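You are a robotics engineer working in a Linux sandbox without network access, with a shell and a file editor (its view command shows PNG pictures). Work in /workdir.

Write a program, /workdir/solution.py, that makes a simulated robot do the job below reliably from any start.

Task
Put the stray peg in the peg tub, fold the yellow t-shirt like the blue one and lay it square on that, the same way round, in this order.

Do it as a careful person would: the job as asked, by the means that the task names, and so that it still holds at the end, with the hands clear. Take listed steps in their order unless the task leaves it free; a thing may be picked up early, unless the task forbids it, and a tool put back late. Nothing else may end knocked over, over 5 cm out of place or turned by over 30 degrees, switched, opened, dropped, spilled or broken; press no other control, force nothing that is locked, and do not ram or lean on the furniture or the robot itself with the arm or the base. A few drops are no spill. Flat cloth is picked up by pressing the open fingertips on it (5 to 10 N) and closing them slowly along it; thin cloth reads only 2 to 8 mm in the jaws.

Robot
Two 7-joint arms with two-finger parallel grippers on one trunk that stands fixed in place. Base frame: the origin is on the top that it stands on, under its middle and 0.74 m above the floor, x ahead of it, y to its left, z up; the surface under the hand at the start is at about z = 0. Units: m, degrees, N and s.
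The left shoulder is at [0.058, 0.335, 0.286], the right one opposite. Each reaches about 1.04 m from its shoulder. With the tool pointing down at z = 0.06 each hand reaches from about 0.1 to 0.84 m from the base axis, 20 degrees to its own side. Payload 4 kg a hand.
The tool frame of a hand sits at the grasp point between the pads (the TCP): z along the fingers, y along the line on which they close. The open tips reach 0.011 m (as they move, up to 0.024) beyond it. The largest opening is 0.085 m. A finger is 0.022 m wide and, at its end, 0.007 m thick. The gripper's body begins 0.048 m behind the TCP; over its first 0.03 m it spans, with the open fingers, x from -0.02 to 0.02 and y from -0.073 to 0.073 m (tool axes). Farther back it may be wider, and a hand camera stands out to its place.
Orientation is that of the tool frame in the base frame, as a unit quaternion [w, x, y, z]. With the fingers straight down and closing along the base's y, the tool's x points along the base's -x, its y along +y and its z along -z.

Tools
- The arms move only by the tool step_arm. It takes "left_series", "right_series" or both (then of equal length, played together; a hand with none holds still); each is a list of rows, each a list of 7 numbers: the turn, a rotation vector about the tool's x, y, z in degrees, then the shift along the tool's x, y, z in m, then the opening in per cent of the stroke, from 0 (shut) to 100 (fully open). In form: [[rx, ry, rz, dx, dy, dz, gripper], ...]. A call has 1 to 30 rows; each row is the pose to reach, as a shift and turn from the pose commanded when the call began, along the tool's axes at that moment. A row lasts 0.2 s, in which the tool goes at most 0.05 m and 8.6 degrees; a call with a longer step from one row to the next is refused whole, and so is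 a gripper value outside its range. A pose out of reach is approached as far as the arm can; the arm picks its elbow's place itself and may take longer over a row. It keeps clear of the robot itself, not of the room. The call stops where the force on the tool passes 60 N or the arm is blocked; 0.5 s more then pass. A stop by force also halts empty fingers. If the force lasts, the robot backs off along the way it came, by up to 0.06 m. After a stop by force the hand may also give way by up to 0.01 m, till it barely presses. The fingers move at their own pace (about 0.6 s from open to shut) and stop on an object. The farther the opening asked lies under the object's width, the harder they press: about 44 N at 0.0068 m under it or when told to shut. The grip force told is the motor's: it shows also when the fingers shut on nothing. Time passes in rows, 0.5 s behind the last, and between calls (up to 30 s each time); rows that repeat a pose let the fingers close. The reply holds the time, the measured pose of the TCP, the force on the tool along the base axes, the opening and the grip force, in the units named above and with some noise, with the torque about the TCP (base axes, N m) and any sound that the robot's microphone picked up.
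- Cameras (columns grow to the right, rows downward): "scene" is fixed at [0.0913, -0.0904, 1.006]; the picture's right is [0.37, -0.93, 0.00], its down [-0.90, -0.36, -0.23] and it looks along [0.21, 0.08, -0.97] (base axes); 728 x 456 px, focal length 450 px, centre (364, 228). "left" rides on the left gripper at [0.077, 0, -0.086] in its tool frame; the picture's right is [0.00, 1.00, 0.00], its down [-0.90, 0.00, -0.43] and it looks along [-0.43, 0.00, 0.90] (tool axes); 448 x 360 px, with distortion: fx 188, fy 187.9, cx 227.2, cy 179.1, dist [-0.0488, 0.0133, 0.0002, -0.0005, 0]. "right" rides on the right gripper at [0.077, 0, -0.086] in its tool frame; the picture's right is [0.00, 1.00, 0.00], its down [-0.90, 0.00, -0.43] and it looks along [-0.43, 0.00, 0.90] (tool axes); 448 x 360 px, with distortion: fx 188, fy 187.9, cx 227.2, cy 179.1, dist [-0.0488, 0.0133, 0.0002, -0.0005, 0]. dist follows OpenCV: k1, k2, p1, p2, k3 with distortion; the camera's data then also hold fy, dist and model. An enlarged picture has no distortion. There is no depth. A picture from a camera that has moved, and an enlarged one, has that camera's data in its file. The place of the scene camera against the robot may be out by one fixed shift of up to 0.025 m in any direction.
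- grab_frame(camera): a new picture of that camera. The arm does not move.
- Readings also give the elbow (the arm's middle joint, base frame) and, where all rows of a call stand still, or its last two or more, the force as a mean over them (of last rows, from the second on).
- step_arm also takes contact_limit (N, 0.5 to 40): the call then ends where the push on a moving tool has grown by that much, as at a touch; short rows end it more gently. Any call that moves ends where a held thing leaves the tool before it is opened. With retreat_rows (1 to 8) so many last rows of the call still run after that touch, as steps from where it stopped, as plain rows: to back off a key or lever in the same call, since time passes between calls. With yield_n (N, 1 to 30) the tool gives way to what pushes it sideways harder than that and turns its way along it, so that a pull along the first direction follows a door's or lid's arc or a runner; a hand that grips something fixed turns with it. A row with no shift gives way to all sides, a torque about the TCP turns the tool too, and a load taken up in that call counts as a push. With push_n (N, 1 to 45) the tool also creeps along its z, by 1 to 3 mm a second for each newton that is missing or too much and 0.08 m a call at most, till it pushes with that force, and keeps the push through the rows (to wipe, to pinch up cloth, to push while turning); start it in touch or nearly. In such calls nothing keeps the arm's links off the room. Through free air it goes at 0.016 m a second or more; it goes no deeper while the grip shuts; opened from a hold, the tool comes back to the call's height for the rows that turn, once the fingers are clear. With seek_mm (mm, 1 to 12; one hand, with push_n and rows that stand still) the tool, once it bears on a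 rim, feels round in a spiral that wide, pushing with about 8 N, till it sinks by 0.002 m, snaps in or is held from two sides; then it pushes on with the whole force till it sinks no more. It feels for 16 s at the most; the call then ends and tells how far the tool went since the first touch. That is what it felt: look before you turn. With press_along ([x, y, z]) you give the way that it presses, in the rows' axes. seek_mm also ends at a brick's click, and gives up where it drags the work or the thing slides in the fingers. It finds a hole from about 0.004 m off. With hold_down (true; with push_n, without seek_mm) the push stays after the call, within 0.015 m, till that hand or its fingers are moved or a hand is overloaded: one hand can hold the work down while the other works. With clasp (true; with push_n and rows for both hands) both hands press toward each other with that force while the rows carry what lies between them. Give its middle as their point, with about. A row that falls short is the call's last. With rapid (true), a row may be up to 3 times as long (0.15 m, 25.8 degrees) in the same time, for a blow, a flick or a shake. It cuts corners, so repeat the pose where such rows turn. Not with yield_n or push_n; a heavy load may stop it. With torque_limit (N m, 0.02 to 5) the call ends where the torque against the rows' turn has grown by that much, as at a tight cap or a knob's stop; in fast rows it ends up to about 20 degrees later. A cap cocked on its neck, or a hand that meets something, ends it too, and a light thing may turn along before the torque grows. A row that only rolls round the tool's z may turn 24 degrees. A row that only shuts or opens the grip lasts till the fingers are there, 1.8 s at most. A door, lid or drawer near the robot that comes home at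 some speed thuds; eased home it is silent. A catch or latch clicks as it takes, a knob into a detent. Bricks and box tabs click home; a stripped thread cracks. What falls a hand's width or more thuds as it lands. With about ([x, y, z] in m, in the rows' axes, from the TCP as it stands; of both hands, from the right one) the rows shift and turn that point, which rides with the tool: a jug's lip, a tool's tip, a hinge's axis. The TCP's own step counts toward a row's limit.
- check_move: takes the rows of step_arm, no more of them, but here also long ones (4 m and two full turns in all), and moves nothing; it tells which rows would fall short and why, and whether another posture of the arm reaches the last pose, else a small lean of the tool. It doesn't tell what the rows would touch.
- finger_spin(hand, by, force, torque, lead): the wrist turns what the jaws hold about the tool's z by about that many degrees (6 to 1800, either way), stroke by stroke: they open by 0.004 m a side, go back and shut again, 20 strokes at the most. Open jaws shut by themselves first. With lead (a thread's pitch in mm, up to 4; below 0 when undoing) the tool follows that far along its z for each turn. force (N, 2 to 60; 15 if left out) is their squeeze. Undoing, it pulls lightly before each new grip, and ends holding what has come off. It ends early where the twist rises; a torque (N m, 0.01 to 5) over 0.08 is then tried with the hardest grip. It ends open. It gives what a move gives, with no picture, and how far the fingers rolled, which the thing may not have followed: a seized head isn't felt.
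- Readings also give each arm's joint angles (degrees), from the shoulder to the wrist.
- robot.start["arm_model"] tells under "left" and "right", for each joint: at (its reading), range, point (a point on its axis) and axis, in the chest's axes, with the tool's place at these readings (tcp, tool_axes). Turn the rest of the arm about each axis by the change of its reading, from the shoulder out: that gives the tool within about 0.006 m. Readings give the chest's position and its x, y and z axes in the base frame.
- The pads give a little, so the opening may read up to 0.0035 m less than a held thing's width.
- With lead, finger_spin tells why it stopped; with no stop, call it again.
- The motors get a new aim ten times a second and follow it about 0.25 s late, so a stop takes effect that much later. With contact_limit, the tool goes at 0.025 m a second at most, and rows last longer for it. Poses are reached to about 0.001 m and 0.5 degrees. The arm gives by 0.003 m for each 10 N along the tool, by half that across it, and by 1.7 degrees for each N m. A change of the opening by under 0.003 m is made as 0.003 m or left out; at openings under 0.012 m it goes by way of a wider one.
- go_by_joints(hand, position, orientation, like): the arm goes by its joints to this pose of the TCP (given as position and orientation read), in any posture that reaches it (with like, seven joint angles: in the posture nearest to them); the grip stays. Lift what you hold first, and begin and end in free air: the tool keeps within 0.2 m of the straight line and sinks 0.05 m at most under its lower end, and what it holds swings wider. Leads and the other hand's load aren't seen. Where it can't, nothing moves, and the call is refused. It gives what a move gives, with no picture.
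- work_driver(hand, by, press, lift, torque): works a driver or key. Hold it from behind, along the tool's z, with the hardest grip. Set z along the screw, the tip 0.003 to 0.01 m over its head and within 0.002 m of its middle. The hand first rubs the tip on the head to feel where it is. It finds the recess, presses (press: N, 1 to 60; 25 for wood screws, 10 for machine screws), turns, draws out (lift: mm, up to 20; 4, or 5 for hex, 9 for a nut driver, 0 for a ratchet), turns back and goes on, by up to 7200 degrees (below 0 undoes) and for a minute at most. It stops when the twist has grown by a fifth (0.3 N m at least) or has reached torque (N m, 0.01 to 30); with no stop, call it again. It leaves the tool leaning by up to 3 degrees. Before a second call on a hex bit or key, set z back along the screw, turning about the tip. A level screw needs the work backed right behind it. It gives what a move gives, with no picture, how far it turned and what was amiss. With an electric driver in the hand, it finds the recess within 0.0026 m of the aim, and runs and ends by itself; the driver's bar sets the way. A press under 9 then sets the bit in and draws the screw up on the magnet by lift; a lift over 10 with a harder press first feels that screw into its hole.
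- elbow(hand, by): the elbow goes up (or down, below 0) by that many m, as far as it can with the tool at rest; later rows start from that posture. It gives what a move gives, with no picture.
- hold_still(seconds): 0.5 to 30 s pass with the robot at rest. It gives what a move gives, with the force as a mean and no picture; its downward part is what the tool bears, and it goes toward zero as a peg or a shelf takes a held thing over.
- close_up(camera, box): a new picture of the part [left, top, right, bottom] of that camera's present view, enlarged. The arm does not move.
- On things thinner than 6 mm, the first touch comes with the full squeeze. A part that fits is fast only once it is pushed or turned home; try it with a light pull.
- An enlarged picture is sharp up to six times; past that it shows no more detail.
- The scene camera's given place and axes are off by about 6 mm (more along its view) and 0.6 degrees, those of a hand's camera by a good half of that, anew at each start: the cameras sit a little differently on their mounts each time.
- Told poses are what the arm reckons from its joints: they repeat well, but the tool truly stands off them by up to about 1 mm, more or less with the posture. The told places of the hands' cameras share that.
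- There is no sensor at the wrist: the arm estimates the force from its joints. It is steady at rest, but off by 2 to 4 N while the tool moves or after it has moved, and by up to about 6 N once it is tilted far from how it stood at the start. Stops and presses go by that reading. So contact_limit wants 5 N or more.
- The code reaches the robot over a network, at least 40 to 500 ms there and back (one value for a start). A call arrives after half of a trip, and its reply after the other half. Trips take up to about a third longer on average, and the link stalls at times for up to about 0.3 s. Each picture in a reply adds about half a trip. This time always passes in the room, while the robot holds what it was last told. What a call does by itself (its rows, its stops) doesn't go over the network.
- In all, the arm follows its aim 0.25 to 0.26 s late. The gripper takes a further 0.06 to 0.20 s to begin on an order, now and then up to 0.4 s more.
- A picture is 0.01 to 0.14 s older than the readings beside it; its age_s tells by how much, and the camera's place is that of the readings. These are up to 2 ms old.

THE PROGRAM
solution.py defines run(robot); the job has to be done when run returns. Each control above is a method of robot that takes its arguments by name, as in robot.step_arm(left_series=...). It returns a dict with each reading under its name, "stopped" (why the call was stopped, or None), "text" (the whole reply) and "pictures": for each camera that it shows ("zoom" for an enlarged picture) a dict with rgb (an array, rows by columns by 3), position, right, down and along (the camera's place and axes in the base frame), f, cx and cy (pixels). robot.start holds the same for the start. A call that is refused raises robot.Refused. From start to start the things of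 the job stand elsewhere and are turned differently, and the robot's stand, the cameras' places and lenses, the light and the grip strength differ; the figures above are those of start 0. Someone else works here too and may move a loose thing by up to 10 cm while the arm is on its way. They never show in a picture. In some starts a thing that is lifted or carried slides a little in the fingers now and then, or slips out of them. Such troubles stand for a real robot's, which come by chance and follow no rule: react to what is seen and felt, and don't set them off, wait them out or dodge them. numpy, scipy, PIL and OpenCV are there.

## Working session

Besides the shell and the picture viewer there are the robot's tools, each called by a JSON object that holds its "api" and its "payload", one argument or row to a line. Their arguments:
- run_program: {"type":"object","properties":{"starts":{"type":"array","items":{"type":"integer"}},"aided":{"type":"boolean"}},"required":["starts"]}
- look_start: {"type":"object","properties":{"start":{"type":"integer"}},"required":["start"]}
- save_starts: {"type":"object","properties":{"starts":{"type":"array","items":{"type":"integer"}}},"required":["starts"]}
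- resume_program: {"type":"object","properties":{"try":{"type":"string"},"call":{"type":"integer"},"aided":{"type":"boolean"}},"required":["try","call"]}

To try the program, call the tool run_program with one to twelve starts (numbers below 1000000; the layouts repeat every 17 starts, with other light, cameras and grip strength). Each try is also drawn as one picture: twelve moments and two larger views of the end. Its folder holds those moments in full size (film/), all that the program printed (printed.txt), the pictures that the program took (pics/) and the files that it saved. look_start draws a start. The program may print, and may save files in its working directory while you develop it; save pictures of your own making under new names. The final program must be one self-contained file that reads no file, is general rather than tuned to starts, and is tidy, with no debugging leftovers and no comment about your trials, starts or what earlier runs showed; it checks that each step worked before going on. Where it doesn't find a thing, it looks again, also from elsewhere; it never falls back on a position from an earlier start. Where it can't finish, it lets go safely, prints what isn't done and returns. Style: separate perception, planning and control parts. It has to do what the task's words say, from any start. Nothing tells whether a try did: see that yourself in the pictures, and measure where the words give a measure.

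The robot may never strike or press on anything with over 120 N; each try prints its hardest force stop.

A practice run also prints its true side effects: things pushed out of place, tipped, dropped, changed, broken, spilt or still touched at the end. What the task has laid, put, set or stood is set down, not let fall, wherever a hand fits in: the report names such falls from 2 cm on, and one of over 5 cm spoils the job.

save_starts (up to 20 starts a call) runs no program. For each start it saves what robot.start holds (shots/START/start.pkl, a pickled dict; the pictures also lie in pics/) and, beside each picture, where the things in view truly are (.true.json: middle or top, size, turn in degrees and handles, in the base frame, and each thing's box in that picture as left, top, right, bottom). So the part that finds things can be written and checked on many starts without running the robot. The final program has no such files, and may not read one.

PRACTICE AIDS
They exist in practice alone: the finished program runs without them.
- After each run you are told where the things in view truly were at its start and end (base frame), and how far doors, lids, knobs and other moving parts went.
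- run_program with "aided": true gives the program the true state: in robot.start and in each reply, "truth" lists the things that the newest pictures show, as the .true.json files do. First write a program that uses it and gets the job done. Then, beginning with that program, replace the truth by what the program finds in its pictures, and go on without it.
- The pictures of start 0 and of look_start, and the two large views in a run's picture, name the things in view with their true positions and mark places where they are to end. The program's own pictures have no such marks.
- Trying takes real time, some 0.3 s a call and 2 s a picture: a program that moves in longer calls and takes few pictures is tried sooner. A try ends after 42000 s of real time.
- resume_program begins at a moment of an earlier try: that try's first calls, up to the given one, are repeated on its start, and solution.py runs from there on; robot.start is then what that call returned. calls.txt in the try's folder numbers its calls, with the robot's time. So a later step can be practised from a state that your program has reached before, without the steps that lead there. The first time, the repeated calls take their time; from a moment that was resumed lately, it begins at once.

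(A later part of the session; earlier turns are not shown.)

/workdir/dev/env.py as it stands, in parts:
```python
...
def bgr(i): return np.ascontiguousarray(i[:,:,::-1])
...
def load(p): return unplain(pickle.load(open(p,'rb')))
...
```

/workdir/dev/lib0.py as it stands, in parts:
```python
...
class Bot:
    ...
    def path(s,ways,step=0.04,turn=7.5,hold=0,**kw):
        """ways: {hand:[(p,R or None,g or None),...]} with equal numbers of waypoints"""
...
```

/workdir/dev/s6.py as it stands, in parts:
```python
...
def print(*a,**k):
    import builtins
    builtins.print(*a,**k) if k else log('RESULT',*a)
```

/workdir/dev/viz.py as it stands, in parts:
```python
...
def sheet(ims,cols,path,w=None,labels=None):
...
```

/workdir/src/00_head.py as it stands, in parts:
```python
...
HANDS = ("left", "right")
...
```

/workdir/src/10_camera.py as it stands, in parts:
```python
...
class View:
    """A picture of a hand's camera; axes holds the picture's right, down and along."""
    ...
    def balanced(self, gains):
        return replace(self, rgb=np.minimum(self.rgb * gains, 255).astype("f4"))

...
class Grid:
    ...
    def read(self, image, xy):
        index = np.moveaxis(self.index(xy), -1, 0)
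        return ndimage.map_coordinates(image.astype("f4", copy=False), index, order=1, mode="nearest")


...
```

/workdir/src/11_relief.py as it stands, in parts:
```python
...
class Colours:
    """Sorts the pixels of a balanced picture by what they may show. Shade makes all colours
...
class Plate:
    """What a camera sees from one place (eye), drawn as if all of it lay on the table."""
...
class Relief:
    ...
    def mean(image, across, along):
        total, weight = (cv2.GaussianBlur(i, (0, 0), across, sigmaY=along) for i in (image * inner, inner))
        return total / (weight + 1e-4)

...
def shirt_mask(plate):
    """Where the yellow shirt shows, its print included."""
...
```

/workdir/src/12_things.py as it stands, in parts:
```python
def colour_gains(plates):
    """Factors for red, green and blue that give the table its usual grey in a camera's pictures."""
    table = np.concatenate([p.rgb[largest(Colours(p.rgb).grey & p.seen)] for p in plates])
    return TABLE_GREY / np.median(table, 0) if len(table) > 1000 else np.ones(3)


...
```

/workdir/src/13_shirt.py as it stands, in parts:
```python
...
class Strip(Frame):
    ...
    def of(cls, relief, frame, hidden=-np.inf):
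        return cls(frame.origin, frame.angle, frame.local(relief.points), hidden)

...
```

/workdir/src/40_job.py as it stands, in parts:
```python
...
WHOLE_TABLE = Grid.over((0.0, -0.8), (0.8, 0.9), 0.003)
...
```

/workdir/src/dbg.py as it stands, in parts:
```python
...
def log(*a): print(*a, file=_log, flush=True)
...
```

View /workdir/runs/046_start121/pics/027_right.png

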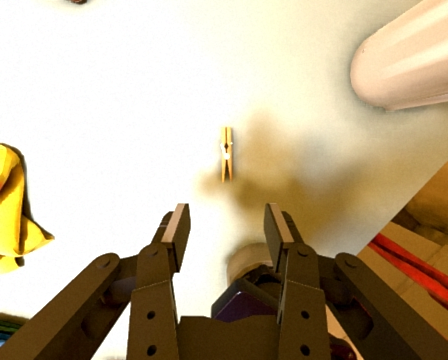

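```bash
cd /workdir && cat dev/viz.py; cat > /tmp/v.py <<'E'
import cv2,glob,sys,numpy as np
sys.path.insert(0,'/workdir/dev')
from viz import sheet
ims=[]
for s in (121,131):
    fs=sorted(glob.glob('runs/046_start%d/pics/*.png'%s))
    print([f.split('/')[-1] for f in fs][:60])
    w=[f for f in fs if 'left' in f or 'right' in f]
    pick=w[4:8] if s==121 else w[-4:]
    ims+=[cv2.resize(cv2.imread(f),(336,270)) for f in pick]
cv2.imwrite('pics/a.png',np.vstack([np.hstack(ims[:4]),np.hstack(ims[4:])]))
E
python3 /tmp/v.py
```

```text
import cv2, numpy as np, pickle, json
def load_pic(path):
    d=json.load(open(path.replace('.png','.json')))
    d={k:(np.array(v) if isinstance(v,list) else v) for k,v in d.items()}
    d['rgb']=cv2.imread(path)[:,:,::-1].copy(); return d
def project(p,P):
    d=P-p['position']; z=d@p['along']; x=(d@p['right'])/z; y=(d@p['down'])/z
    if 'dist' in p:
        k1,k2,p1,p2,k3=p['dist']; r=x*x+y*y; s=1+k1*r+k2*r*r+k3*r**3
        x,y=x*s+2*p1*x*y+p2*(r+2*x*x), y*s+p1*(r+2*y*y)+2*p2*x*y
    u=p['f']*x+p['cx']; v=p.get('fy',p['f'])*y+p['cy']
    u[z<=0.01]=-100
    return u,v
def top(p,x0=-0.15,x1=0.75,y0=-0.75,y1=0.95,res=0.003,z=0,grid=True):
    xs=np.arange(x1,x0,-res); ys=np.arange(y1,y0,-res)
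    X,Y=np.meshgrid(xs,ys,indexing='ij'); P=np.stack([X,Y,np.full_like(X,z)],-1)
    u,v=project(p,P)
    im=cv2.remap(np.ascontiguousarray(p['rgb'][:,:,::-1]),u.astype('f4'),v.astype('f4'),cv2.INTER_LINEAR)
    if grid:
        for x in np.arange(-0.2,1,0.1):
            for y in np.arange(-0.8,1,0.1):
                c=(int(round((y1-y)/res)),int(round((x1-x)/res)))
                cv2.circle(im,c,2 if abs(y)<1e-6 or abs(x)<1e-6 else 1,(255,255,255),-1)
    return im
def sheet(ims,cols,path,w=None,labels=None):
    if w: ims=[cv2.resize(i,(w,int(w*i.shape[0]/i.shape[1])),interpolation=cv2.INTER_AREA if i.shape[1]>w else cv2.INTER_CUBIC) for i in ims]
    H=max(i.shape[0] for i in ims); W=max(i.shape[1] for i in ims)
    rows=(len(ims)+cols-1)//cols
    o=np.zeros((rows*H,cols*W,3),np.uint8)
    for k,i in enumerate(ims):
        r,c=divmod(k,cols); o[r*H:r*H+i.shape[0],c*W:c*W+i.shape[1]]=i
        cv2.putText(o,str(labels[k] if labels else k),(c*W+3,r*H+14),0,0.5,(255,255,255),1)
    cv2.imwrite(path,o)
['000_left.png', '000_right.png', '000_scene.png', '003_left.png', '004_right.png', '005_zoom.png', '007_zoom.png', '012_left.png', '013_right.png', '014_zoom.png', '015_zoom.png', '019_left.png', '020_right.png', '021_zoom.png', '022_zoom.png', '023_zoom.png', '024_zoom.png', '027_right.png', '029_left.png', '030_right.png', '032_zoom.png', '033_zoom.png', '035_right.png', '038_left.png', '039_right.png', '040_zoom.png', '042_zoom.png', '043_zoom.png', '044_zoom.png', '047_right.png', '049_left.png', '050_right.png', '052_zoom.png', '053_zoom.png', '055_right.png', '058_left.png', '059_right.png', '060_zoom.png', '062_zoom.png', '064_right.png', '067_left.png', '068_right.png', '069_zoom.png', '070_zoom.png', '073_right.png']
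['000_left.png', '000_right.png', '000_scene.png', '003_left.png', '004_right.png', '005_zoom.png', '006_zoom.png', '014_left.png', '015_right.png', '016_zoom.png', '017_zoom.png', '020_left.png', '021_right.png', '022_zoom.png', '023_zoom.png', '025_right.png', '030_right.png', '035_right.png', '038_left.png', '039_right.png', '041_left.png', '042_right.png', '044_left.png', '045_right.png', '049_left.png', '050_right.png', '052_left.png', '053_right.png', '056_left.png', '057_right.png']
```

View /workdir/pics/a.png

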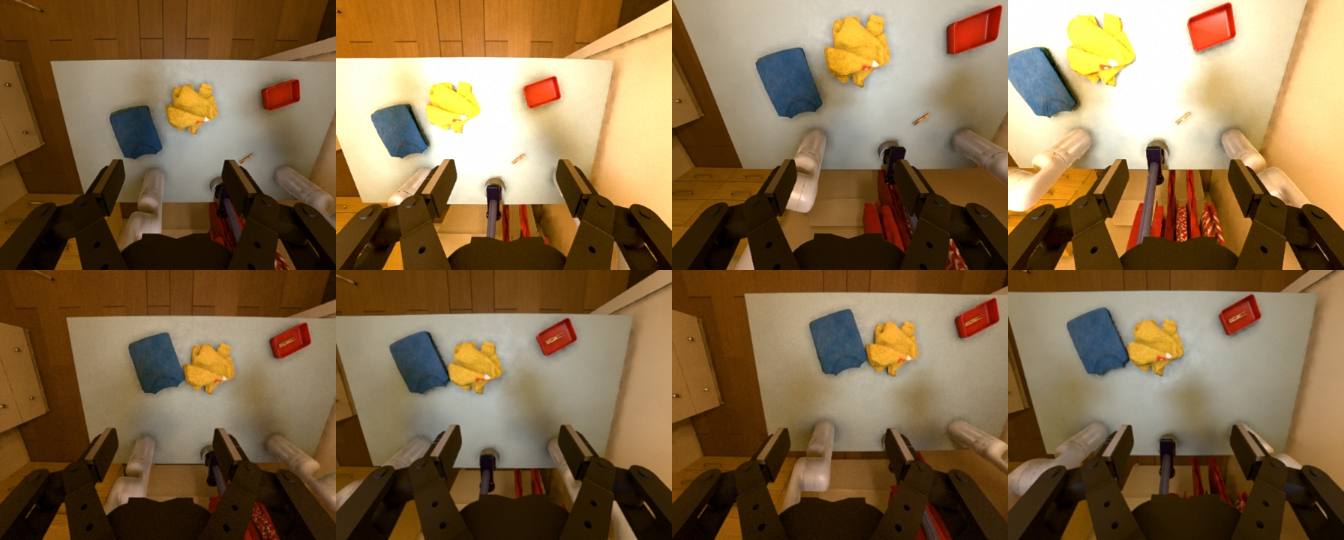

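```bash
cd /workdir && cat src/41_cloth.py
```

```text
    # ---- handling cloth --------------------------------------------------------------

    def look_at_shirt(self, lowest=-0.015):
        """See how the shirt lies, from a place where both cameras see all of it; its edge lies no lower than given."""
        eyes = self.eyes
        for turn, spot in enumerate((None, None, None, (0.36, 0.3), (0.48, 0.0), None)):
            views = self.watch(self.shirt_zone if spot is None else around(spot, 0.22))
            wide = [eyes.plate([v], WHOLE_TABLE) for v in views]
            self.note_things(wide)
            masks = [shirt_mask(p) for p in wide]
            if (masks[0] & masks[1]).sum() * WHOLE_TABLE.cell ** 2 < 0.008:
                continue
            places = WHOLE_TABLE.cells[masks[0] | masks[1]]
            cut = WHOLE_TABLE.cells[np.logical_or(*(m & ~morph(p.seen, cv2.MORPH_ERODE, 2) for p, m in zip(wide, masks)))]
            reaches = np.vstack([places, cut + 0.03 * unit(cut - places.mean(0))])
            self.shirt_zone = np.array([reaches.min(0), reaches.max(0)])
            if len(cut): log('  cut', self.shirt_zone.round(2).tolist())  # DBG
            if len(cut) and turn < 2:
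                continue
            grid = Grid.over(places.min(0) - 0.03, places.max(0) + 0.03, 0.00125)
            plates = [eyes.plate([v] + eyes.close_ups(v, WHOLE_TABLE.points()[m]), grid) for v, m in zip(views, masks)]
            relief = relief_of(plates, [shirt_mask(p) for p in plates], lowest, max(0.105, lowest + 0.07))
            if relief is None:
                continue
            if relief.area > 0.085:
                self.floor = lowest_plane(relief)
            relief = levelled(relief, self.floor, (plates[0].eye + plates[1].eye) / 2)
            snapshot(self, plates, relief)  # DBG
            return Sighting(relief, self.layout.edge)
        raise Failure("the yellow shirt was not found")

    def holding(self):
        return [h for h in HANDS if self.arms.aim[h].gap == 0 and self.arms.gap(h) > 0.0007]

    def approach(self, pinches):
        """Waypoints to just over the pinches; a hand without one stands aside."""
        return {h: [To(p=pinches[h].p - 0.06 * finger_axis(pinches[h].lean), side=pinches[h].side,
                       lean=pinches[h].lean, gap=pinches[h].gap)] if h in pinches else [to(ASIDE[h])]
                for h in HANDS}

    def descent(self, pinches):
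        """Waypoints that set the open fingertips on the cloth and close them along the table."""
        ways = {}
        for hand, q in pinches.items():
            slant = abs(finger_axis(q.lean)[:2] @ heading(q.side + 90))
            p = q.p + vec(0, 0, slant * q.gap / 4)
            ways[hand] = [To(p=p - depth * finger_axis(q.lean), lean=q.lean, rows=2) for depth in (0.012, 0)]
            ways[hand] += [To(p=p + (q.end - p) * t, lean=q.lean, gap=q.gap * (1 - t)) for t in (0.25, 0.5, 0.75, 1, 1)]
        return ways

    def can_reach(self, pinches):
        ways = self.approach(pinches)
        for hand, q in pinches.items():
            ways[hand].append(to(q))
        return self.arms.reaches(ways)

    def pinch(self, pinches, least):
        """Pinch the cloth, farther in with a hand that gets less than so thick a fold; tell whether every hand has it."""
        if not (self.arms.travel(self.approach(pinches)) and self.arms.move(self.descent(pinches))):
            return False
        again = {h: replace(q, p=q.p + at(0.013 * q.inward, 0)) for h, q in pinches.items() if self.arms.gap(h) < least}
        if again:
            log('MISSED', list(again))  # DBG
            lift = {h: [To(p=pinches[h].p - 0.03 * finger_axis(q.lean), lean=q.lean, rows=2),
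                        To(p=q.p - 0.04 * finger_axis(q.lean), lean=q.lean, gap=q.gap, rows=4)] for h, q in again.items()}
            self.arms.move(joined([lift, self.descent(again)]))
        return set(self.holding()) == set(pinches)

    def release(self, sweep=(0, 0)):
        """Open the closed hands, stroke the cloth that stands up in them down by sweep, and rise."""
        ways = {}
        for hand, aim in self.arms.aim.items():
            if aim.gap == 0:
                thickness = min(self.arms.gap(hand), 0.009)
                swept = aim.p + at(sweep, thickness)
                ways[hand] = [To(p=aim.p + vec(0, 0, 0.002), lean=aim.lean, gap=0.021, rows=3),
                              To(p=(aim.p + swept) / 2, lean=aim.lean, gap=max(0.021, 4.5 * thickness)),
                              To(p=swept, lean=aim.lean), To(p=swept + vec(0, 0, 0.06), lean=aim.lean)]
        if ways:
            self.arms.move(ways, fast=True)

    def abreast(self, middle, angle, span, z, sides, **how):
        """One waypoint for each hand of sides: span apart, across the direction angle."""
        ways = {}
        for hand, side in sides.items():
            xy = middle + heading(angle + 90) * OUTWARD[hand] * span / 2
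            p = at(xy, max(z, self.layout.lowest(xy)))
            neutral = neutral_side(hand, p, vec(0, 0))
            ways[hand] = [To(p=p, side=np.clip(side + angle, neutral - 140, neutral + 140), **how)]
        return ways

    def hang_up(self, hold):
        """Lift the pinched shirt and turn it to hang across the table."""
        ends = np.array([q.end[:2] for q in hold.pinches.values()])
        span, goal = length(ends[0] - ends[-1]), self.hanging_place()
        stages = [self.abreast(ends.mean(0) + (goal - ends.mean(0)) * t ** 1.3, -hold.turn * (1 - t), span * 0.97,
                               TIP_ON_TABLE + (HANG_HEIGHT - TIP_ON_TABLE) * t ** 0.8,
                               {h: t * hold.sides[h] + (1 - t) * (q.side + hold.turn) for h, q in hold.pinches.items()},
                               step=0.05) for t in (0.1, 0.3, 0.55, 0.8, 1)]
        self.arms.move(joined(stages))

    def hanging_place(self):
        between = (self.layout.tub.origin[1] + self.layout.pile.origin[1]) / 2
        return vec(min(0.42, self.layout.edge - 0.1), np.clip(between, 0.03, 0.14))

    def span(self):
        return float(length(self.arms.position("left") - self.arms.position("right")))

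    def stretch(self, hold):
        """Draw the hands apart till the cloth between them is taut."""
        widest = HEM_TAUT if hold.kind in BY_HEM else 0.52
        self.arms.move(self.abreast(self.hanging_place(), 0, widest, HANG_HEIGHT, hold.sides, step=0.015), contact_limit=6)

    def lay(self, place, span, apart, sides, kind):
        """Lay the hanging shirt, which is span wide, with the hands so far apart; its lower end trails."""
        path = laying_path(self.layout, place, span, kind)
        start, now = place.world((path[0][0], 0)), np.mean([self.arms.aim[h].p[:2] for h in sides], 0)
        stages = [self.abreast(now + (start - now) * t, place.angle * t, apart, path[0][1], sides)
                  for t in (np.linspace(0, 1, 4)[1:] if kind == "turn" else [1])]
        stages += [self.abreast(place.world((ahead, 0)), place.angle, apart - place.slack * (ahead < 0.1), z, sides,
                                rows=rows) for (ahead, z), rows in zip(path[1:], (3, 2, 2, 1, 1))]
        cloth = place.world(np.vstack([footprint(span, kind), (hanging_length(span) - 0.03, 0)]))
        self.shirt_zone = np.array([cloth.min(0) - 0.02, cloth.max(0)])
        return self.arms.move(joined(stages))

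    def put_down(self, sides, hold=None):
        """Lay the shirt down from whichever hands hold it, and let go."""
        kind, face_up = (hold.kind, hold.face_up) if hold else ("corners", None)
        taut = self.span()
        for _ in range(3):
            hands = self.holding()
            if not hands:
                break
            span = apart = taut - 0.012 if len(hands) == 2 else 0.0
            spans = (0.4, 0.6) if kind == "sleeves" else (HEM_WIDTH - 0.08, HEM_WIDTH + 0.06)
            if not spans[0] < span < spans[1]:
                kind, face_up = "corners", None
            if kind in BY_HEM:
                span = HEM_WIDTH
            if len(hands) == 1:
                self.arms.move({OTHER[hands[0]]: [To(gap=0.03, rows=2), to(ASIDE[OTHER[hands[0]]])]}, fast=True)
            place = laying_place(self.layout, span, hands, kind, self.wish)
            log('lay', kind, hands, round(span, 3), place.origin.round(3), round(place.angle), place.slack)  # DBG
            if self.lay(place, span, apart, {h: sides[h] for h in hands}, kind) or self.arms.aim[hands[0]].p[2] < 0.085:
                self.laid = Laid(place, kind, 1 + self.laid.times * (kind == self.laid.kind), span,
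                                 {h: hold.sleeves[h] if hold else 0.0 for h in hands}, face_up)
                return self.release(-0.025 * heading(place.angle))
        self.laid = Laid()
        self.let_go_of_all()

    def let_go_of_all(self):
        for hand in HANDS:
            self.let_go(hand)

    def shake_out(self, hold):
        """Pinch, lift, stretch and lay the shirt."""
        if not self.pinch(hold.pinches, THIN_FOLD if hold.kind in BY_HEM else THICK_FOLD):
            self.missed += [q.p[:2] for h, q in hold.pinches.items() if h not in self.holding()]
            return self.release()
        self.missed = []
        self.hang_up(hold)
        if len(self.holding()) == 2:
            self.stretch(hold)
        held_snapshot(self)  # DBG
        self.put_down(hold.sides, hold)

    def first_in_reach(self, options):
        """The first hold or move that is in reach and keeps off places where a pinch has just failed."""
        for option in itertools.islice(options, 16):
            if all(length(q.p[:2] - xy) > 0.015 for q in option.pinches.values() for xy in self.missed):
                if self.can_reach(option.pinches):
                    log('PLAN', getattr(option, 'kind', 'move'), {h: (q.p[:2].round(3).tolist(), round(q.side), q.lean.round().tolist()) for h, q in option.pinches.items()}, np.round(list(getattr(option, 'sleeves', {}).values()), 1), round(getattr(option, 'turn', 0)), round(option.cost, 2)); dump('hold%02d' % _N[0], option)  # DBG
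                    return option
        return None

    # ---- the shirt -------------------------------------------------------------------

    def spread(self):
        """Work the shirt till it lies flat, face down, its collar away from the robot."""
        before = self.holds
        while self.holds < MOST_HOLDS:
            seen = self.look_at_shirt()
            ready = self.laid.kind == "hem" and not seen.face_up and abs(seen.fit.angle) < 42
            if seen.lies_flat() and ready and (self.holds - before > 8 or not seen.cuffed):
                return seen
            self.holds += 1
            hold = self.first_in_reach(spreading_holds(self.layout, seen, self.laid))
            if hold is None:
                self.missed, self.laid = [], Laid()
            else:
                self.shake_out(hold)
        raise Failure("the yellow shirt could not be spread flat")

    def make(self, moves, least=THICK_FOLD):
        """Make the first of the moves that is in reach; tell whether the cloth was held throughout."""
        move = self.first_in_reach(moves)
        self.laid = Laid(kind="fold")
        if move is None:
            return False
        if not self.pinch(move.pinches, least):
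            self.release()
            return False
        done = self.arms.move({h: [to(poses[h], step=0.03) for poses in move.path] for h in move.pinches})
        done = done and set(self.holding()) == set(move.pinches)
        if done or all(self.arms.aim[h].p[2] < 0.16 for h in self.holding()):
            self.release(move.sweep if done else (0, 0))
        else:
            self.bring_back()
        return done

    def bring_back(self):
        """Take a shirt that is left hanging from the hands back to the free part of the table."""
        sides = {h: self.arms.aim[h].side for h in self.holding()}
        self.arms.travel({h: [To(p=aim.p + vec(0.06, 0, 0.1), wish=aim.lean)] for h, aim in self.arms.aim.items()})
        self.put_down(sides)

    def turn_in_sides(self, seen, half):
        """Fold in the sleeves and the sides, the second so as to make up for the first; returns the strip or None."""
        if not self.make(side_folds(self.layout, seen, seen.fit, 1, half), THIN_FOLD):
            return None
        frame, seen = seen.fit, self.look_at_shirt()
        strip = Strip.of(seen.relief, frame).by_open_side(1)
        wider = np.median(strip.sides(-0.22, -0.06)[:, 0]) - half
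        log('HALF wider %.0f' % (wider * 1000), 'shift', (frame.local(strip.world((-0.2, 0)))[1] * 1000).round(), round(strip.angle - frame.angle, 1), strip.sides(-0.38, -0.3).mean(0).round(3))  # DBG
        if abs(wider) > 0.035 or not self.make(side_folds(self.layout, seen, strip, -1, half - 0.6 * wider), THIN_FOLD):
            return None
        return Strip.of(self.look_at_shirt(0.0).relief, strip).squared(-0.3, -0.05).with_overhang(self.layout.edge)

    def look_at_pile(self):
        """Measure the pile's top shirt closely."""
        for shift in ((0, 0), (-0.06, 0), (0.06, 0)):
            views = self.watch(around(self.layout.pile.origin + shift, 0.15))
            self.note_things([self.eyes.plate([v], WHOLE_TABLE) for v in views])
            middle = self.layout.pile.origin
            grid = Grid.over(middle - 0.22, middle + 0.22, 0.00125)
            rim = np.array([at(middle + 0.14 * heading(a), 0.04) for a in range(0, 360, 30)])
            pile = measure_pile([self.eyes.plate([v] + self.eyes.close_ups(v, rim, 1), grid) for v in views], self.floor)
            log('PILE', pile)  # DBG
            if pile is not None:
                self.layout.pile = pile
                return pile
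        raise Failure("the blue shirt was not found")

    def fold_and_stack(self, allowed):
        """One go at the shirt; tell whether it ends on the pile. It is given up where a step goes wrong
        or leaves a fault that is larger than allowed."""
        seen = self.spread()
        size = self.look_at_pile().size - GROWTH
        strip = self.turn_in_sides(seen, size[1] / 2)
        if strip: log('STRIP', strip.extent.round(3), *['%d/%d' % tuple(strip.edges(x - 0.04, x) * 1000) for x in np.arange(0, -0.4, -0.05)], show(strip_faults(strip, size)))  # DBG
        if strip is None or max(strip_faults(strip, size).values()) > allowed:
            return False
        back = draw_back(self.layout, strip)
        if not self.make(cross_folds(self.layout, strip, size[0], back)):
            return False
        strip = strip.shifted(-back)
        self.shirt_zone = around(strip.world((-0.11, 0)), 0.15)
        packet = Strip.of(self.look_at_shirt(0.004).relief, strip, strip.hidden).squared(-0.21, -0.05)
        log('PACKET', round(packet.angle - strip.angle, 1), 'back %.3f hid %.3f' % (back, strip.hidden), packet.extent.round(3), *['%d/%d' % tuple(packet.edges(x - 0.04, x) * 1000) for x in np.arange(0, -0.25, -0.05)], show(packet_faults(packet, size)))  # DBG
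        if max(packet_faults(packet, size).values()) > allowed:
            return False
        return self.make(carries(self.layout, packet, self.look_at_pile()))

    def faults_on_pile(self):
        """How far the shirt is from lying neatly on the pile, which may have been moved meanwhile."""
        pile = self.layout.pile
        self.shirt_zone = around(pile.origin, 0.15)
        relief = self.look_at_shirt(pile.top + 0.002).relief
        plates = [self.eyes.plate([self.eyes.whole(h)], WHOLE_TABLE) for h in HANDS]
        final = Strip.of(relief, pile); log('FINAL', final.extent.round(3), *['%d/%d' % tuple(final.edges(x - 0.04, x) * 1000) for x in np.arange(0.12, -0.12, -0.05)], show(stack_faults(relief, pile)), 'blue %.1f' % (stray_blue(plates, pile) / 0.0005)); dump('pile', pile)  # DBG
        return {**stack_faults(relief, pile), "pile moved": stray_blue(plates, pile) / 0.0005}

    def stack_shirt(self):
        """Fold and stack the shirt till it is seen to lie neatly; the first goes are judged most strictly."""
        for allowed, wish in zip(STRICTNESS, itertools.cycle(WISHES)):
            self.wish = wish
            if self.fold_and_stack(allowed + 0.15) and max(self.faults_on_pile().values()) < allowed:
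                return
        raise Failure("the yellow shirt does not lie neatly on the pile")

    def retire(self):
        """Set down whatever is still held, and take the hands up and clear."""
        self.let_go_of_all()
        self.rise()
        self.arms.travel({h: [to(q)] for h, q in viewpoints(around((0.4, 0.1), 0.22)).items()})


def run(robot):
    job = Job(robot)
    peg, shirt = "put the peg in the tub", "fold the yellow t-shirt and lay it on the blue one"
    steps = ((job.survey, (peg, shirt)), (job.stow_peg, (peg, shirt)), (job.stack_shirt, (shirt,)), (job.recheck_peg, (peg,)))
    for step, left_to_do in steps:
        try:
            step()
        except Exception as trouble:  # whatever it is, the hands must still let go safely
            print(f"Not done: {'; '.join(left_to_do)} ({trouble}).")
            import traceback; log(traceback.format_exc())  # DBG
            break
    else:
        print("Done: the peg is in the tub and the yellow t-shirt lies folded on the blue one.")
    with suppress(robot.Refused):
        job.retire()
```

```bash
cd /workdir && ls shots | wc -l; cat > dev/t63.py <<'E'
import cv2,glob,numpy as np,re,os
rows={}
for d in glob.glob('/workdir/shots/*')+glob.glob('/workdir/runs/*_start*'):
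    s=int(re.findall(r'\d+',d)[-1])
    if s in rows or not os.path.exists(d+'/pics/000_left.png'): continue
    if 'runs' in d and 'RESUME' in (open(d+'/log.txt').read() if os.path.exists(d+'/log.txt') else ''): continue
    r=[]
    for h in ('left','right','scene'):
        im=cv2.imread(d+'/pics/000_%s.png'%h)
        if im is None: r.append((0,0)); continue
        r.append((int(np.percentile(im[...,1],90)),round((im[...,2]>250).mean(),3)))
    rows[s]=r
print(len(rows))
for k in (0,1,2):
    v=sorted((r[k],s) for s,r in rows.items())
    print(v[:6],v[-10:])
E
python3 dev/t63.py; grep -v '^  \[' runs/046_start131/log.txt | cut -c1-420 | head -20
```

```text
17
41
[((128, np.float64(0.0)), 96), ((137, np.float64(0.0)), 14), ((139, np.float64(0.0)), 123), ((141, np.float64(0.0)), 113), ((145, np.float64(0.0)), 7), ((146, np.float64(0.0)), 6)] [((176, np.float64(0.0)), 9), ((176, np.float64(0.003)), 16), ((177, np.float64(0.007)), 0), ((179, np.float64(0.0)), 148), ((181, np.float64(0.0)), 15), ((181, np.float64(0.0)), 104), ((184, np.float64(0.01)), 12), ((186, np.float64(0.0)), 8), ((187, np.float64(0.0)), 2), ((203, np.float64(0.014)), 5)]
[((138, np.float64(0.0)), 91), ((143, np.float64(0.0)), 13), ((143, np.float64(0.0)), 16), ((143, np.float64(0.0)), 130), ((144, np.float64(0.004)), 109), ((151, np.float64(0.0)), 96)] [((178, np.float64(0.0)), 8), ((178, np.float64(0.0)), 90), ((184, np.float64(0.004)), 148), ((185, np.float64(0.009)), 131), ((188, np.float64(0.002)), 4), ((189, np.float64(0.006)), 6), ((191, np.float64(0.002)), 12), ((197, np.float64(0.005)), 5), ((198, np.float64(0.011)), 9), ((255, np.float64(0.353)), 121)]
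[((110, np.float64(0.0)), 127), ((122, np.float64(0.0)), 120), ((122, np.float64(0.0)), 126), ((127, np.float64(0.0)), 16), ((130, np.float64(0.0)), 121), ((130, np.float64(0.0)), 132)] [((160, np.float64(0.006)), 164), ((162, np.float64(0.0)), 8), ((162, np.float64(0.001)), 6), ((163, np.float64(0.002)), 9), ((166, np.float64(0.038)), 92), ((174, np.float64(0.027)), 5), ((177, np.float64(0.0)), 148), ((185, np.float64(0.015)), 147), ((189, np.float64(0.009)), 1), ((232, np.float64(0.033)), 15)]
    >> ['right hand out of reach, approached as far as the arm can: row 4 (row 4: joint 1 at its end (1 is at the shoulder); short by 0.014 m and 14.0 degrees)'] [[32.0, 4.5, 22.7, 69.6, -1.0, 101.7, 8.0], [175.4, -27.5, 98.5, 61.2, 34.1, 108.9, -30.2]]
  straighten left [32.0, 4.5, 22.7, 69.6, -1.0, 101.7, 8.0] [15.4, 4.8, 3.8, 69.1, 0.6, 101.7, 6.4]
  straighten right [175.4, -27.5, 98.5, 61.2, 34.1, 108.9, -30.1] [45.8, 14.3, 8.6, 59.8, 0.9, 101.7, -4.8]
  straighten right [64.3, 16.6, 34.4, 53.7, -5.3, 105.6, -33.2] [41.9, 15.8, -2.7, 52.7, 6.8, 105.8, -42.1]
calib [(0, 2, 51), (0, 3, 36), (0, 4, 41), (0, 8, 19), (1, 2, 15), (1, 3, 42), (1, 4, 23), (1, 8, 7), (1, 9, 28), (2, 3, 52), (2, 4, 58), (2, 6, 5), (2, 9, 7), (3, 4, 36), (3, 7, 18), (3, 8, 9), (4, 7, 25), (4, 8, 28), (4, 9, 28), (6, 8, 23), (7, 8, 56), (7, 9, 108), (8, 9, 48)] [ 1.3 -0.1 -0.2 -0.7 -0.2  0.4 -0.8  0.2  0.1 -0.  -0.4  0.6] inl 533 763 0.0007380013699574833
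layout Layout(table=Box(origin=array([0.2645, 0.021 ]), angle=0.0, size=array([0.729, 1.194]), top=0.0), tub=Box(origin=array([ 0.53773483, -0.26744843]), angle=np.float64(117.6459732055664), size=array([0.14005078, 0.09297518]), top=0.04), pile=Box(origin=array([0.44613181, 0.25975671]), angle=np.float64(17.818889617919922), size=array([0.22604432, 0.1922813 ]), top=0.04))
   cand 0.07 [ 0.336 -0.088] [0.07  0.017] 0.17 1.0 1.0 0.17
   cand 0.1 [ 0.336 -0.088] [0.069 0.016] 0.18 1.0 1.0 0.17
peg Box(origin=array([ 0.33578764, -0.08798285]), angle=159.19619096045884, size=array([0.06874014, 0.01624719]), top=0.01) Pose(p=array([ 0.33578764, -0.08798285,  0.026     ]), side=np.float64(-20.803809039541193), lean=array([0., 0.]), gap=0.034) 0.0
   cand 0.07 [ 0.337 -0.089] [0.073 0.018] 0.18 1.0 1.0 0.17
   cand 0.1 [ 0.336 -0.088] [0.069 0.016] 0.18 1.0 1.0 0.18
   cand 0.13 [ 0.335 -0.088] [0.065 0.015] 0.19 1.0 1.0 0.17
tub Box(origin=array([ 0.53695991, -0.27043294]), angle=np.float64(118.07248878479004), size=array([0.14005078, 0.09297518]), top=0.04)
  peg in tub 0.26
  straighten left [-2.5, 5.0, 21.2, 69.8, -1.8, 105.5, 22.7] [-19.0, 5.3, 2.0, 69.2, 0.0, 105.5, 21.0]
RESULT Not done: fold the yellow t-shirt and lay it on the blue one (the yellow shirt was not found).
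Traceback (most recent call last):
  File "solution.py", line 2183, in run
    step()
    ~~~~^^
```

```bash
cd /workdir/dev && cat > t64.py <<'E'
from env import *
def view(f,h):
    j=json.load(open(f[:-4]+'.json')); j['rgb']=cv2.imread(f)[...,::-1].copy(); return View.of(h,j)
d='/workdir/runs/046_start131'
views,close=pickle.load(open(d+'/calib.pkl','rb')) if 0 else load(d+'/calib.pkl')
gains={h: colour_gains([Plate.of([v], WHOLE_TABLE) for v in views if v.hand == h]) for h in HANDS}
print(gains)
ims=[]
for f,h in (('056_left','left'),('057_right','right')):
    p=Plate.of([view(d+'/pics/%s.png'%f,h).balanced(gains[h])],WHOLE_TABLE)
    m=shirt_mask(p); c=Colours(p.rgb)
    print(m.sum()*.003**2)
    ims+=[bgr(p.rgb.astype('u1')),np.dstack([m*255,c.yellow*255,c.grey*120]).astype('u1')]
sheet(ims,2,'/workdir/pics/a.png')
E
python3 t64.py
```

```text
{'left': array([0.875, 0.936, 0.982]), 'right': array([0.804, 0.803, 0.773])}
0.033291
0.030996
```

View /workdir/pics/a.png

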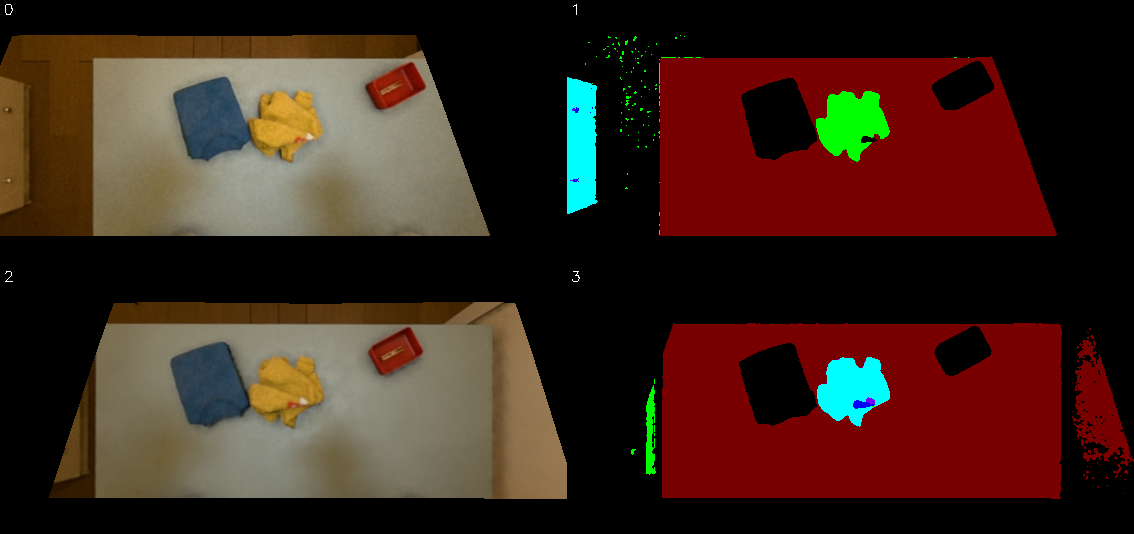

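{"api": "save_starts", "payload": {
  "starts": [200,201,202,203,204,205,206,207,208,209,210,211,212,213,214,215,216,217,218,219]
}}

```text
shots/200: start.pkl, pics/000_scene.true.json, pics/000_right.true.json, pics/000_left.true.json
shots/201: start.pkl, pics/000_scene.true.json, pics/000_right.true.json, pics/000_left.true.json
shots/202: start.pkl, pics/000_scene.true.json, pics/000_right.true.json, pics/000_left.true.json
shots/203: start.pkl, pics/000_scene.true.json, pics/000_right.true.json, pics/000_left.true.json
shots/204: start.pkl, pics/000_scene.true.json, pics/000_right.true.json, pics/000_left.true.json
shots/205: start.pkl, pics/000_scene.true.json, pics/000_right.true.json, pics/000_left.true.json
shots/206: start.pkl, pics/000_scene.true.json, pics/000_right.true.json, pics/000_left.true.json
shots/207: start.pkl, pics/000_scene.true.json, pics/000_right.true.json, pics/000_left.true.json
shots/208: start.pkl, pics/000_scene.true.json, pics/000_right.true.json, pics/000_left.true.json
shots/209: start.pkl, pics/000_scene.true.json, pics/000_right.true.json, pics/000_left.true.json
shots/210: start.pkl, pics/000_scene.true.json, pics/000_right.true.json, pics/000_left.true.json
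shots/211: start.pkl, pics/000_scene.true.json, pics/000_right.true.json, pics/000_left.true.json
shots/212: start.pkl, pics/000_scene.true.json, pics/000_right.true.json, pics/000_left.true.json
shots/213: start.pkl, pics/000_scene.true.json, pics/000_right.true.json, pics/000_left.true.json
shots/214: start.pkl, pics/000_scene.true.json, pics/000_right.true.json, pics/000_left.true.json
shots/215: start.pkl, pics/000_scene.true.json, pics/000_right.true.json, pics/000_left.true.json
shots/216: start.pkl, pics/000_scene.true.json, pics/000_right.true.json, pics/000_left.true.json
shots/217: start.pkl, pics/000_scene.true.json, pics/000_right.true.json, pics/000_left.true.json
shots/218: start.pkl, pics/000_scene.true.json, pics/000_right.true.json, pics/000_left.true.json
shots/219: start.pkl, pics/000_scene.true.json, pics/000_right.true.json, pics/000_left.true.json
```

```bash
cd /workdir; grep -nE 'LOOK|PLAN|MISSED|STRIP|PACKET|FINAL|RESULT|>>|HALF|check|stopped' runs/046_start147/log.txt | cut -c1-260 | sed -n 1,200p | grep -A6 STRIP | head -40; grep -nE 'LOOK|PLAN|MISSED|STRIP|PACKET|FINAL|RESULT|>>|HALF|check|stopped' runs/046_start164/log.txt | cut -c1-260 | grep -A3 STRIP | head -40
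```

```text
215:STRIP [-0.427 -0.038] 71/-76 97/-95 92/-89 90/-90 87/-88 85/-86 85/-85 78/-80 wid=0.4 sid=0.4 hem=0.3
216:PLAN move {'left': ([0.178, 0.219], 66, [12.0, 30.0]), 'right': ([0.183, 0.084], -64, [-12.0, 24.0])} [] 0 2.67
220:    >> ['right hand out of reach, approached as far as the arm can: row 3 (row 3: the arm would meet the other arm; short by 0.007 m and 4.0 degrees)'] [[61.2, 34.6, 4.5, 139.2, 7.1, 26.3, -130.3], [64.8, 38.9, 4.7, 118.5, -54.8, 24.3, -74.1]]
230:LOOK 14 area 0.068 open 0.48 floor [-0.0065  0.0012 -0.0016]
232:PLAN corners {'left': ([0.533, 0.232], -73, [0.0, 0.0]), 'right': ([0.165, 0.091], -46, [0.0, 0.0])} [0.3 0.3] 69 0.19
243:LOOK 15 area 0.069 open 0.49 floor [-0.0065  0.0012 -0.0016]
245:PLAN corners {'left': ([0.373, 0.14], -122, [0.0, 0.0]), 'right': ([0.123, -0.049], -62, [0.0, -6.0])} [0.7 0.4] 53 0.26
--
407:STRIP [-0.434 -0.035] 82/41 88/-87 87/-86 86/-85 85/-86 83/-86 83/-83 77/-82 wid=0.1 sid=0.2 hem=0.2
408:PLAN move {'left': ([0.167, 0.205], 66, [6.0, 30.0]), 'right': ([0.17, 0.066], -64, [-12.0, 24.0])} [] 0 3.25
412:    >> ['right hand out of reach, approached as far as the arm can: row 3 (row 3: the arm would meet the other arm; short by 0.013 m and 5.0 degrees)'] [[55.0, 35.8, -1.9, 135.8, 4.6, 31.1, -127.7], [57.7, 38.3, -3.5, 122.1, -54.5, 20.1, -72.3]]
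422:LOOK 27 area 0.069 open 0.49 floor [-0.0012  0.0001 -0.0027]
424:PLAN corners {'left': ([0.529, 0.215], -61, [0.0, 0.0]), 'right': ([0.162, 0.074], -40, [0.0, 0.0])} [0.2 0.3] 69 0.19
435:LOOK 28 area 0.068 open 0.49 floor [-0.0012  0.0001 -0.0027]
437:PLAN corners {'left': ([0.39, 0.15], -106, [0.0, 0.0]), 'right': ([0.123, -0.057], -66, [0.0, -8.0])} [1.  0.5] 52 0.31
116:STRIP [-0.428 -0.032] 96/-89 102/-95 89/-93 92/-90 90/-90 87/-89 84/-87 82/-82 wid=0.5 sid=0.8 hem=0.3
117:PLAN move {'left': ([0.171, 0.205], 66, [6.0, 30.0]), 'right': ([0.178, 0.064], -64, [-12.0, 24.0])} [] 0 3.28
121:    >> ['right hand out of reach, approached as far as the arm can: row 4 (row 4: the arm would meet the other arm; short by 0.01 m and 5.0 degrees)'] [[51.4, 35.3, -2.0, 136.5, 2.1, 29.7, -121.1], [61.1, 38.2, 0.7, 120.8, -51.2, 22.6, -76.3]]
131:LOOK 9 area 0.071 open 0.49 floor [0.0008 0.0014 0.0023]
--
212:STRIP [-0.432 -0.034] 95/-80 93/-91 88/-89 90/-87 89/-88 86/-87 83/-86 80/-83 wid=0.2 sid=0.3 hem=0.2
213:PLAN move {'left': ([0.168, 0.205], 65, [6.0, 30.0]), 'right': ([0.17, 0.065], -65, [-12.0, 24.0])} [] 0 3.37
217:    >> ['right hand out of reach, approached as far as the arm can: row 3 (row 3: the arm would meet the other arm; short by 0.012 m and 5.0 degrees)'] [[54.9, 35.7, -1.9, 136.0, 4.2, 30.9, -125.9], [58.8, 38.2, -2.5, 122.0, -53.3, 20.7, -75.0]]
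227:LOOK 16 area 0.069 open 0.48 floor [-0.0042  0.0008  0.0034]
--
368:STRIP [-0.439 -0.047] 0/0 100/-101 95/-98 95/-94 93/-93 91/-90 85/-87 80/-83 wid=0.8 sid=0.5 hem=0.3
369:PLAN move {'left': ([0.184, 0.199], 90, [-6.0, 18.0]), 'right': ([0.181, 0.066], -65, [-12.0, 24.0])} [] 0 2.66
372:MISSED ['right']
380:LOOK 27 area 0.042 open 0.31 floor [-0.0034 -0.0011  0.0037]
```

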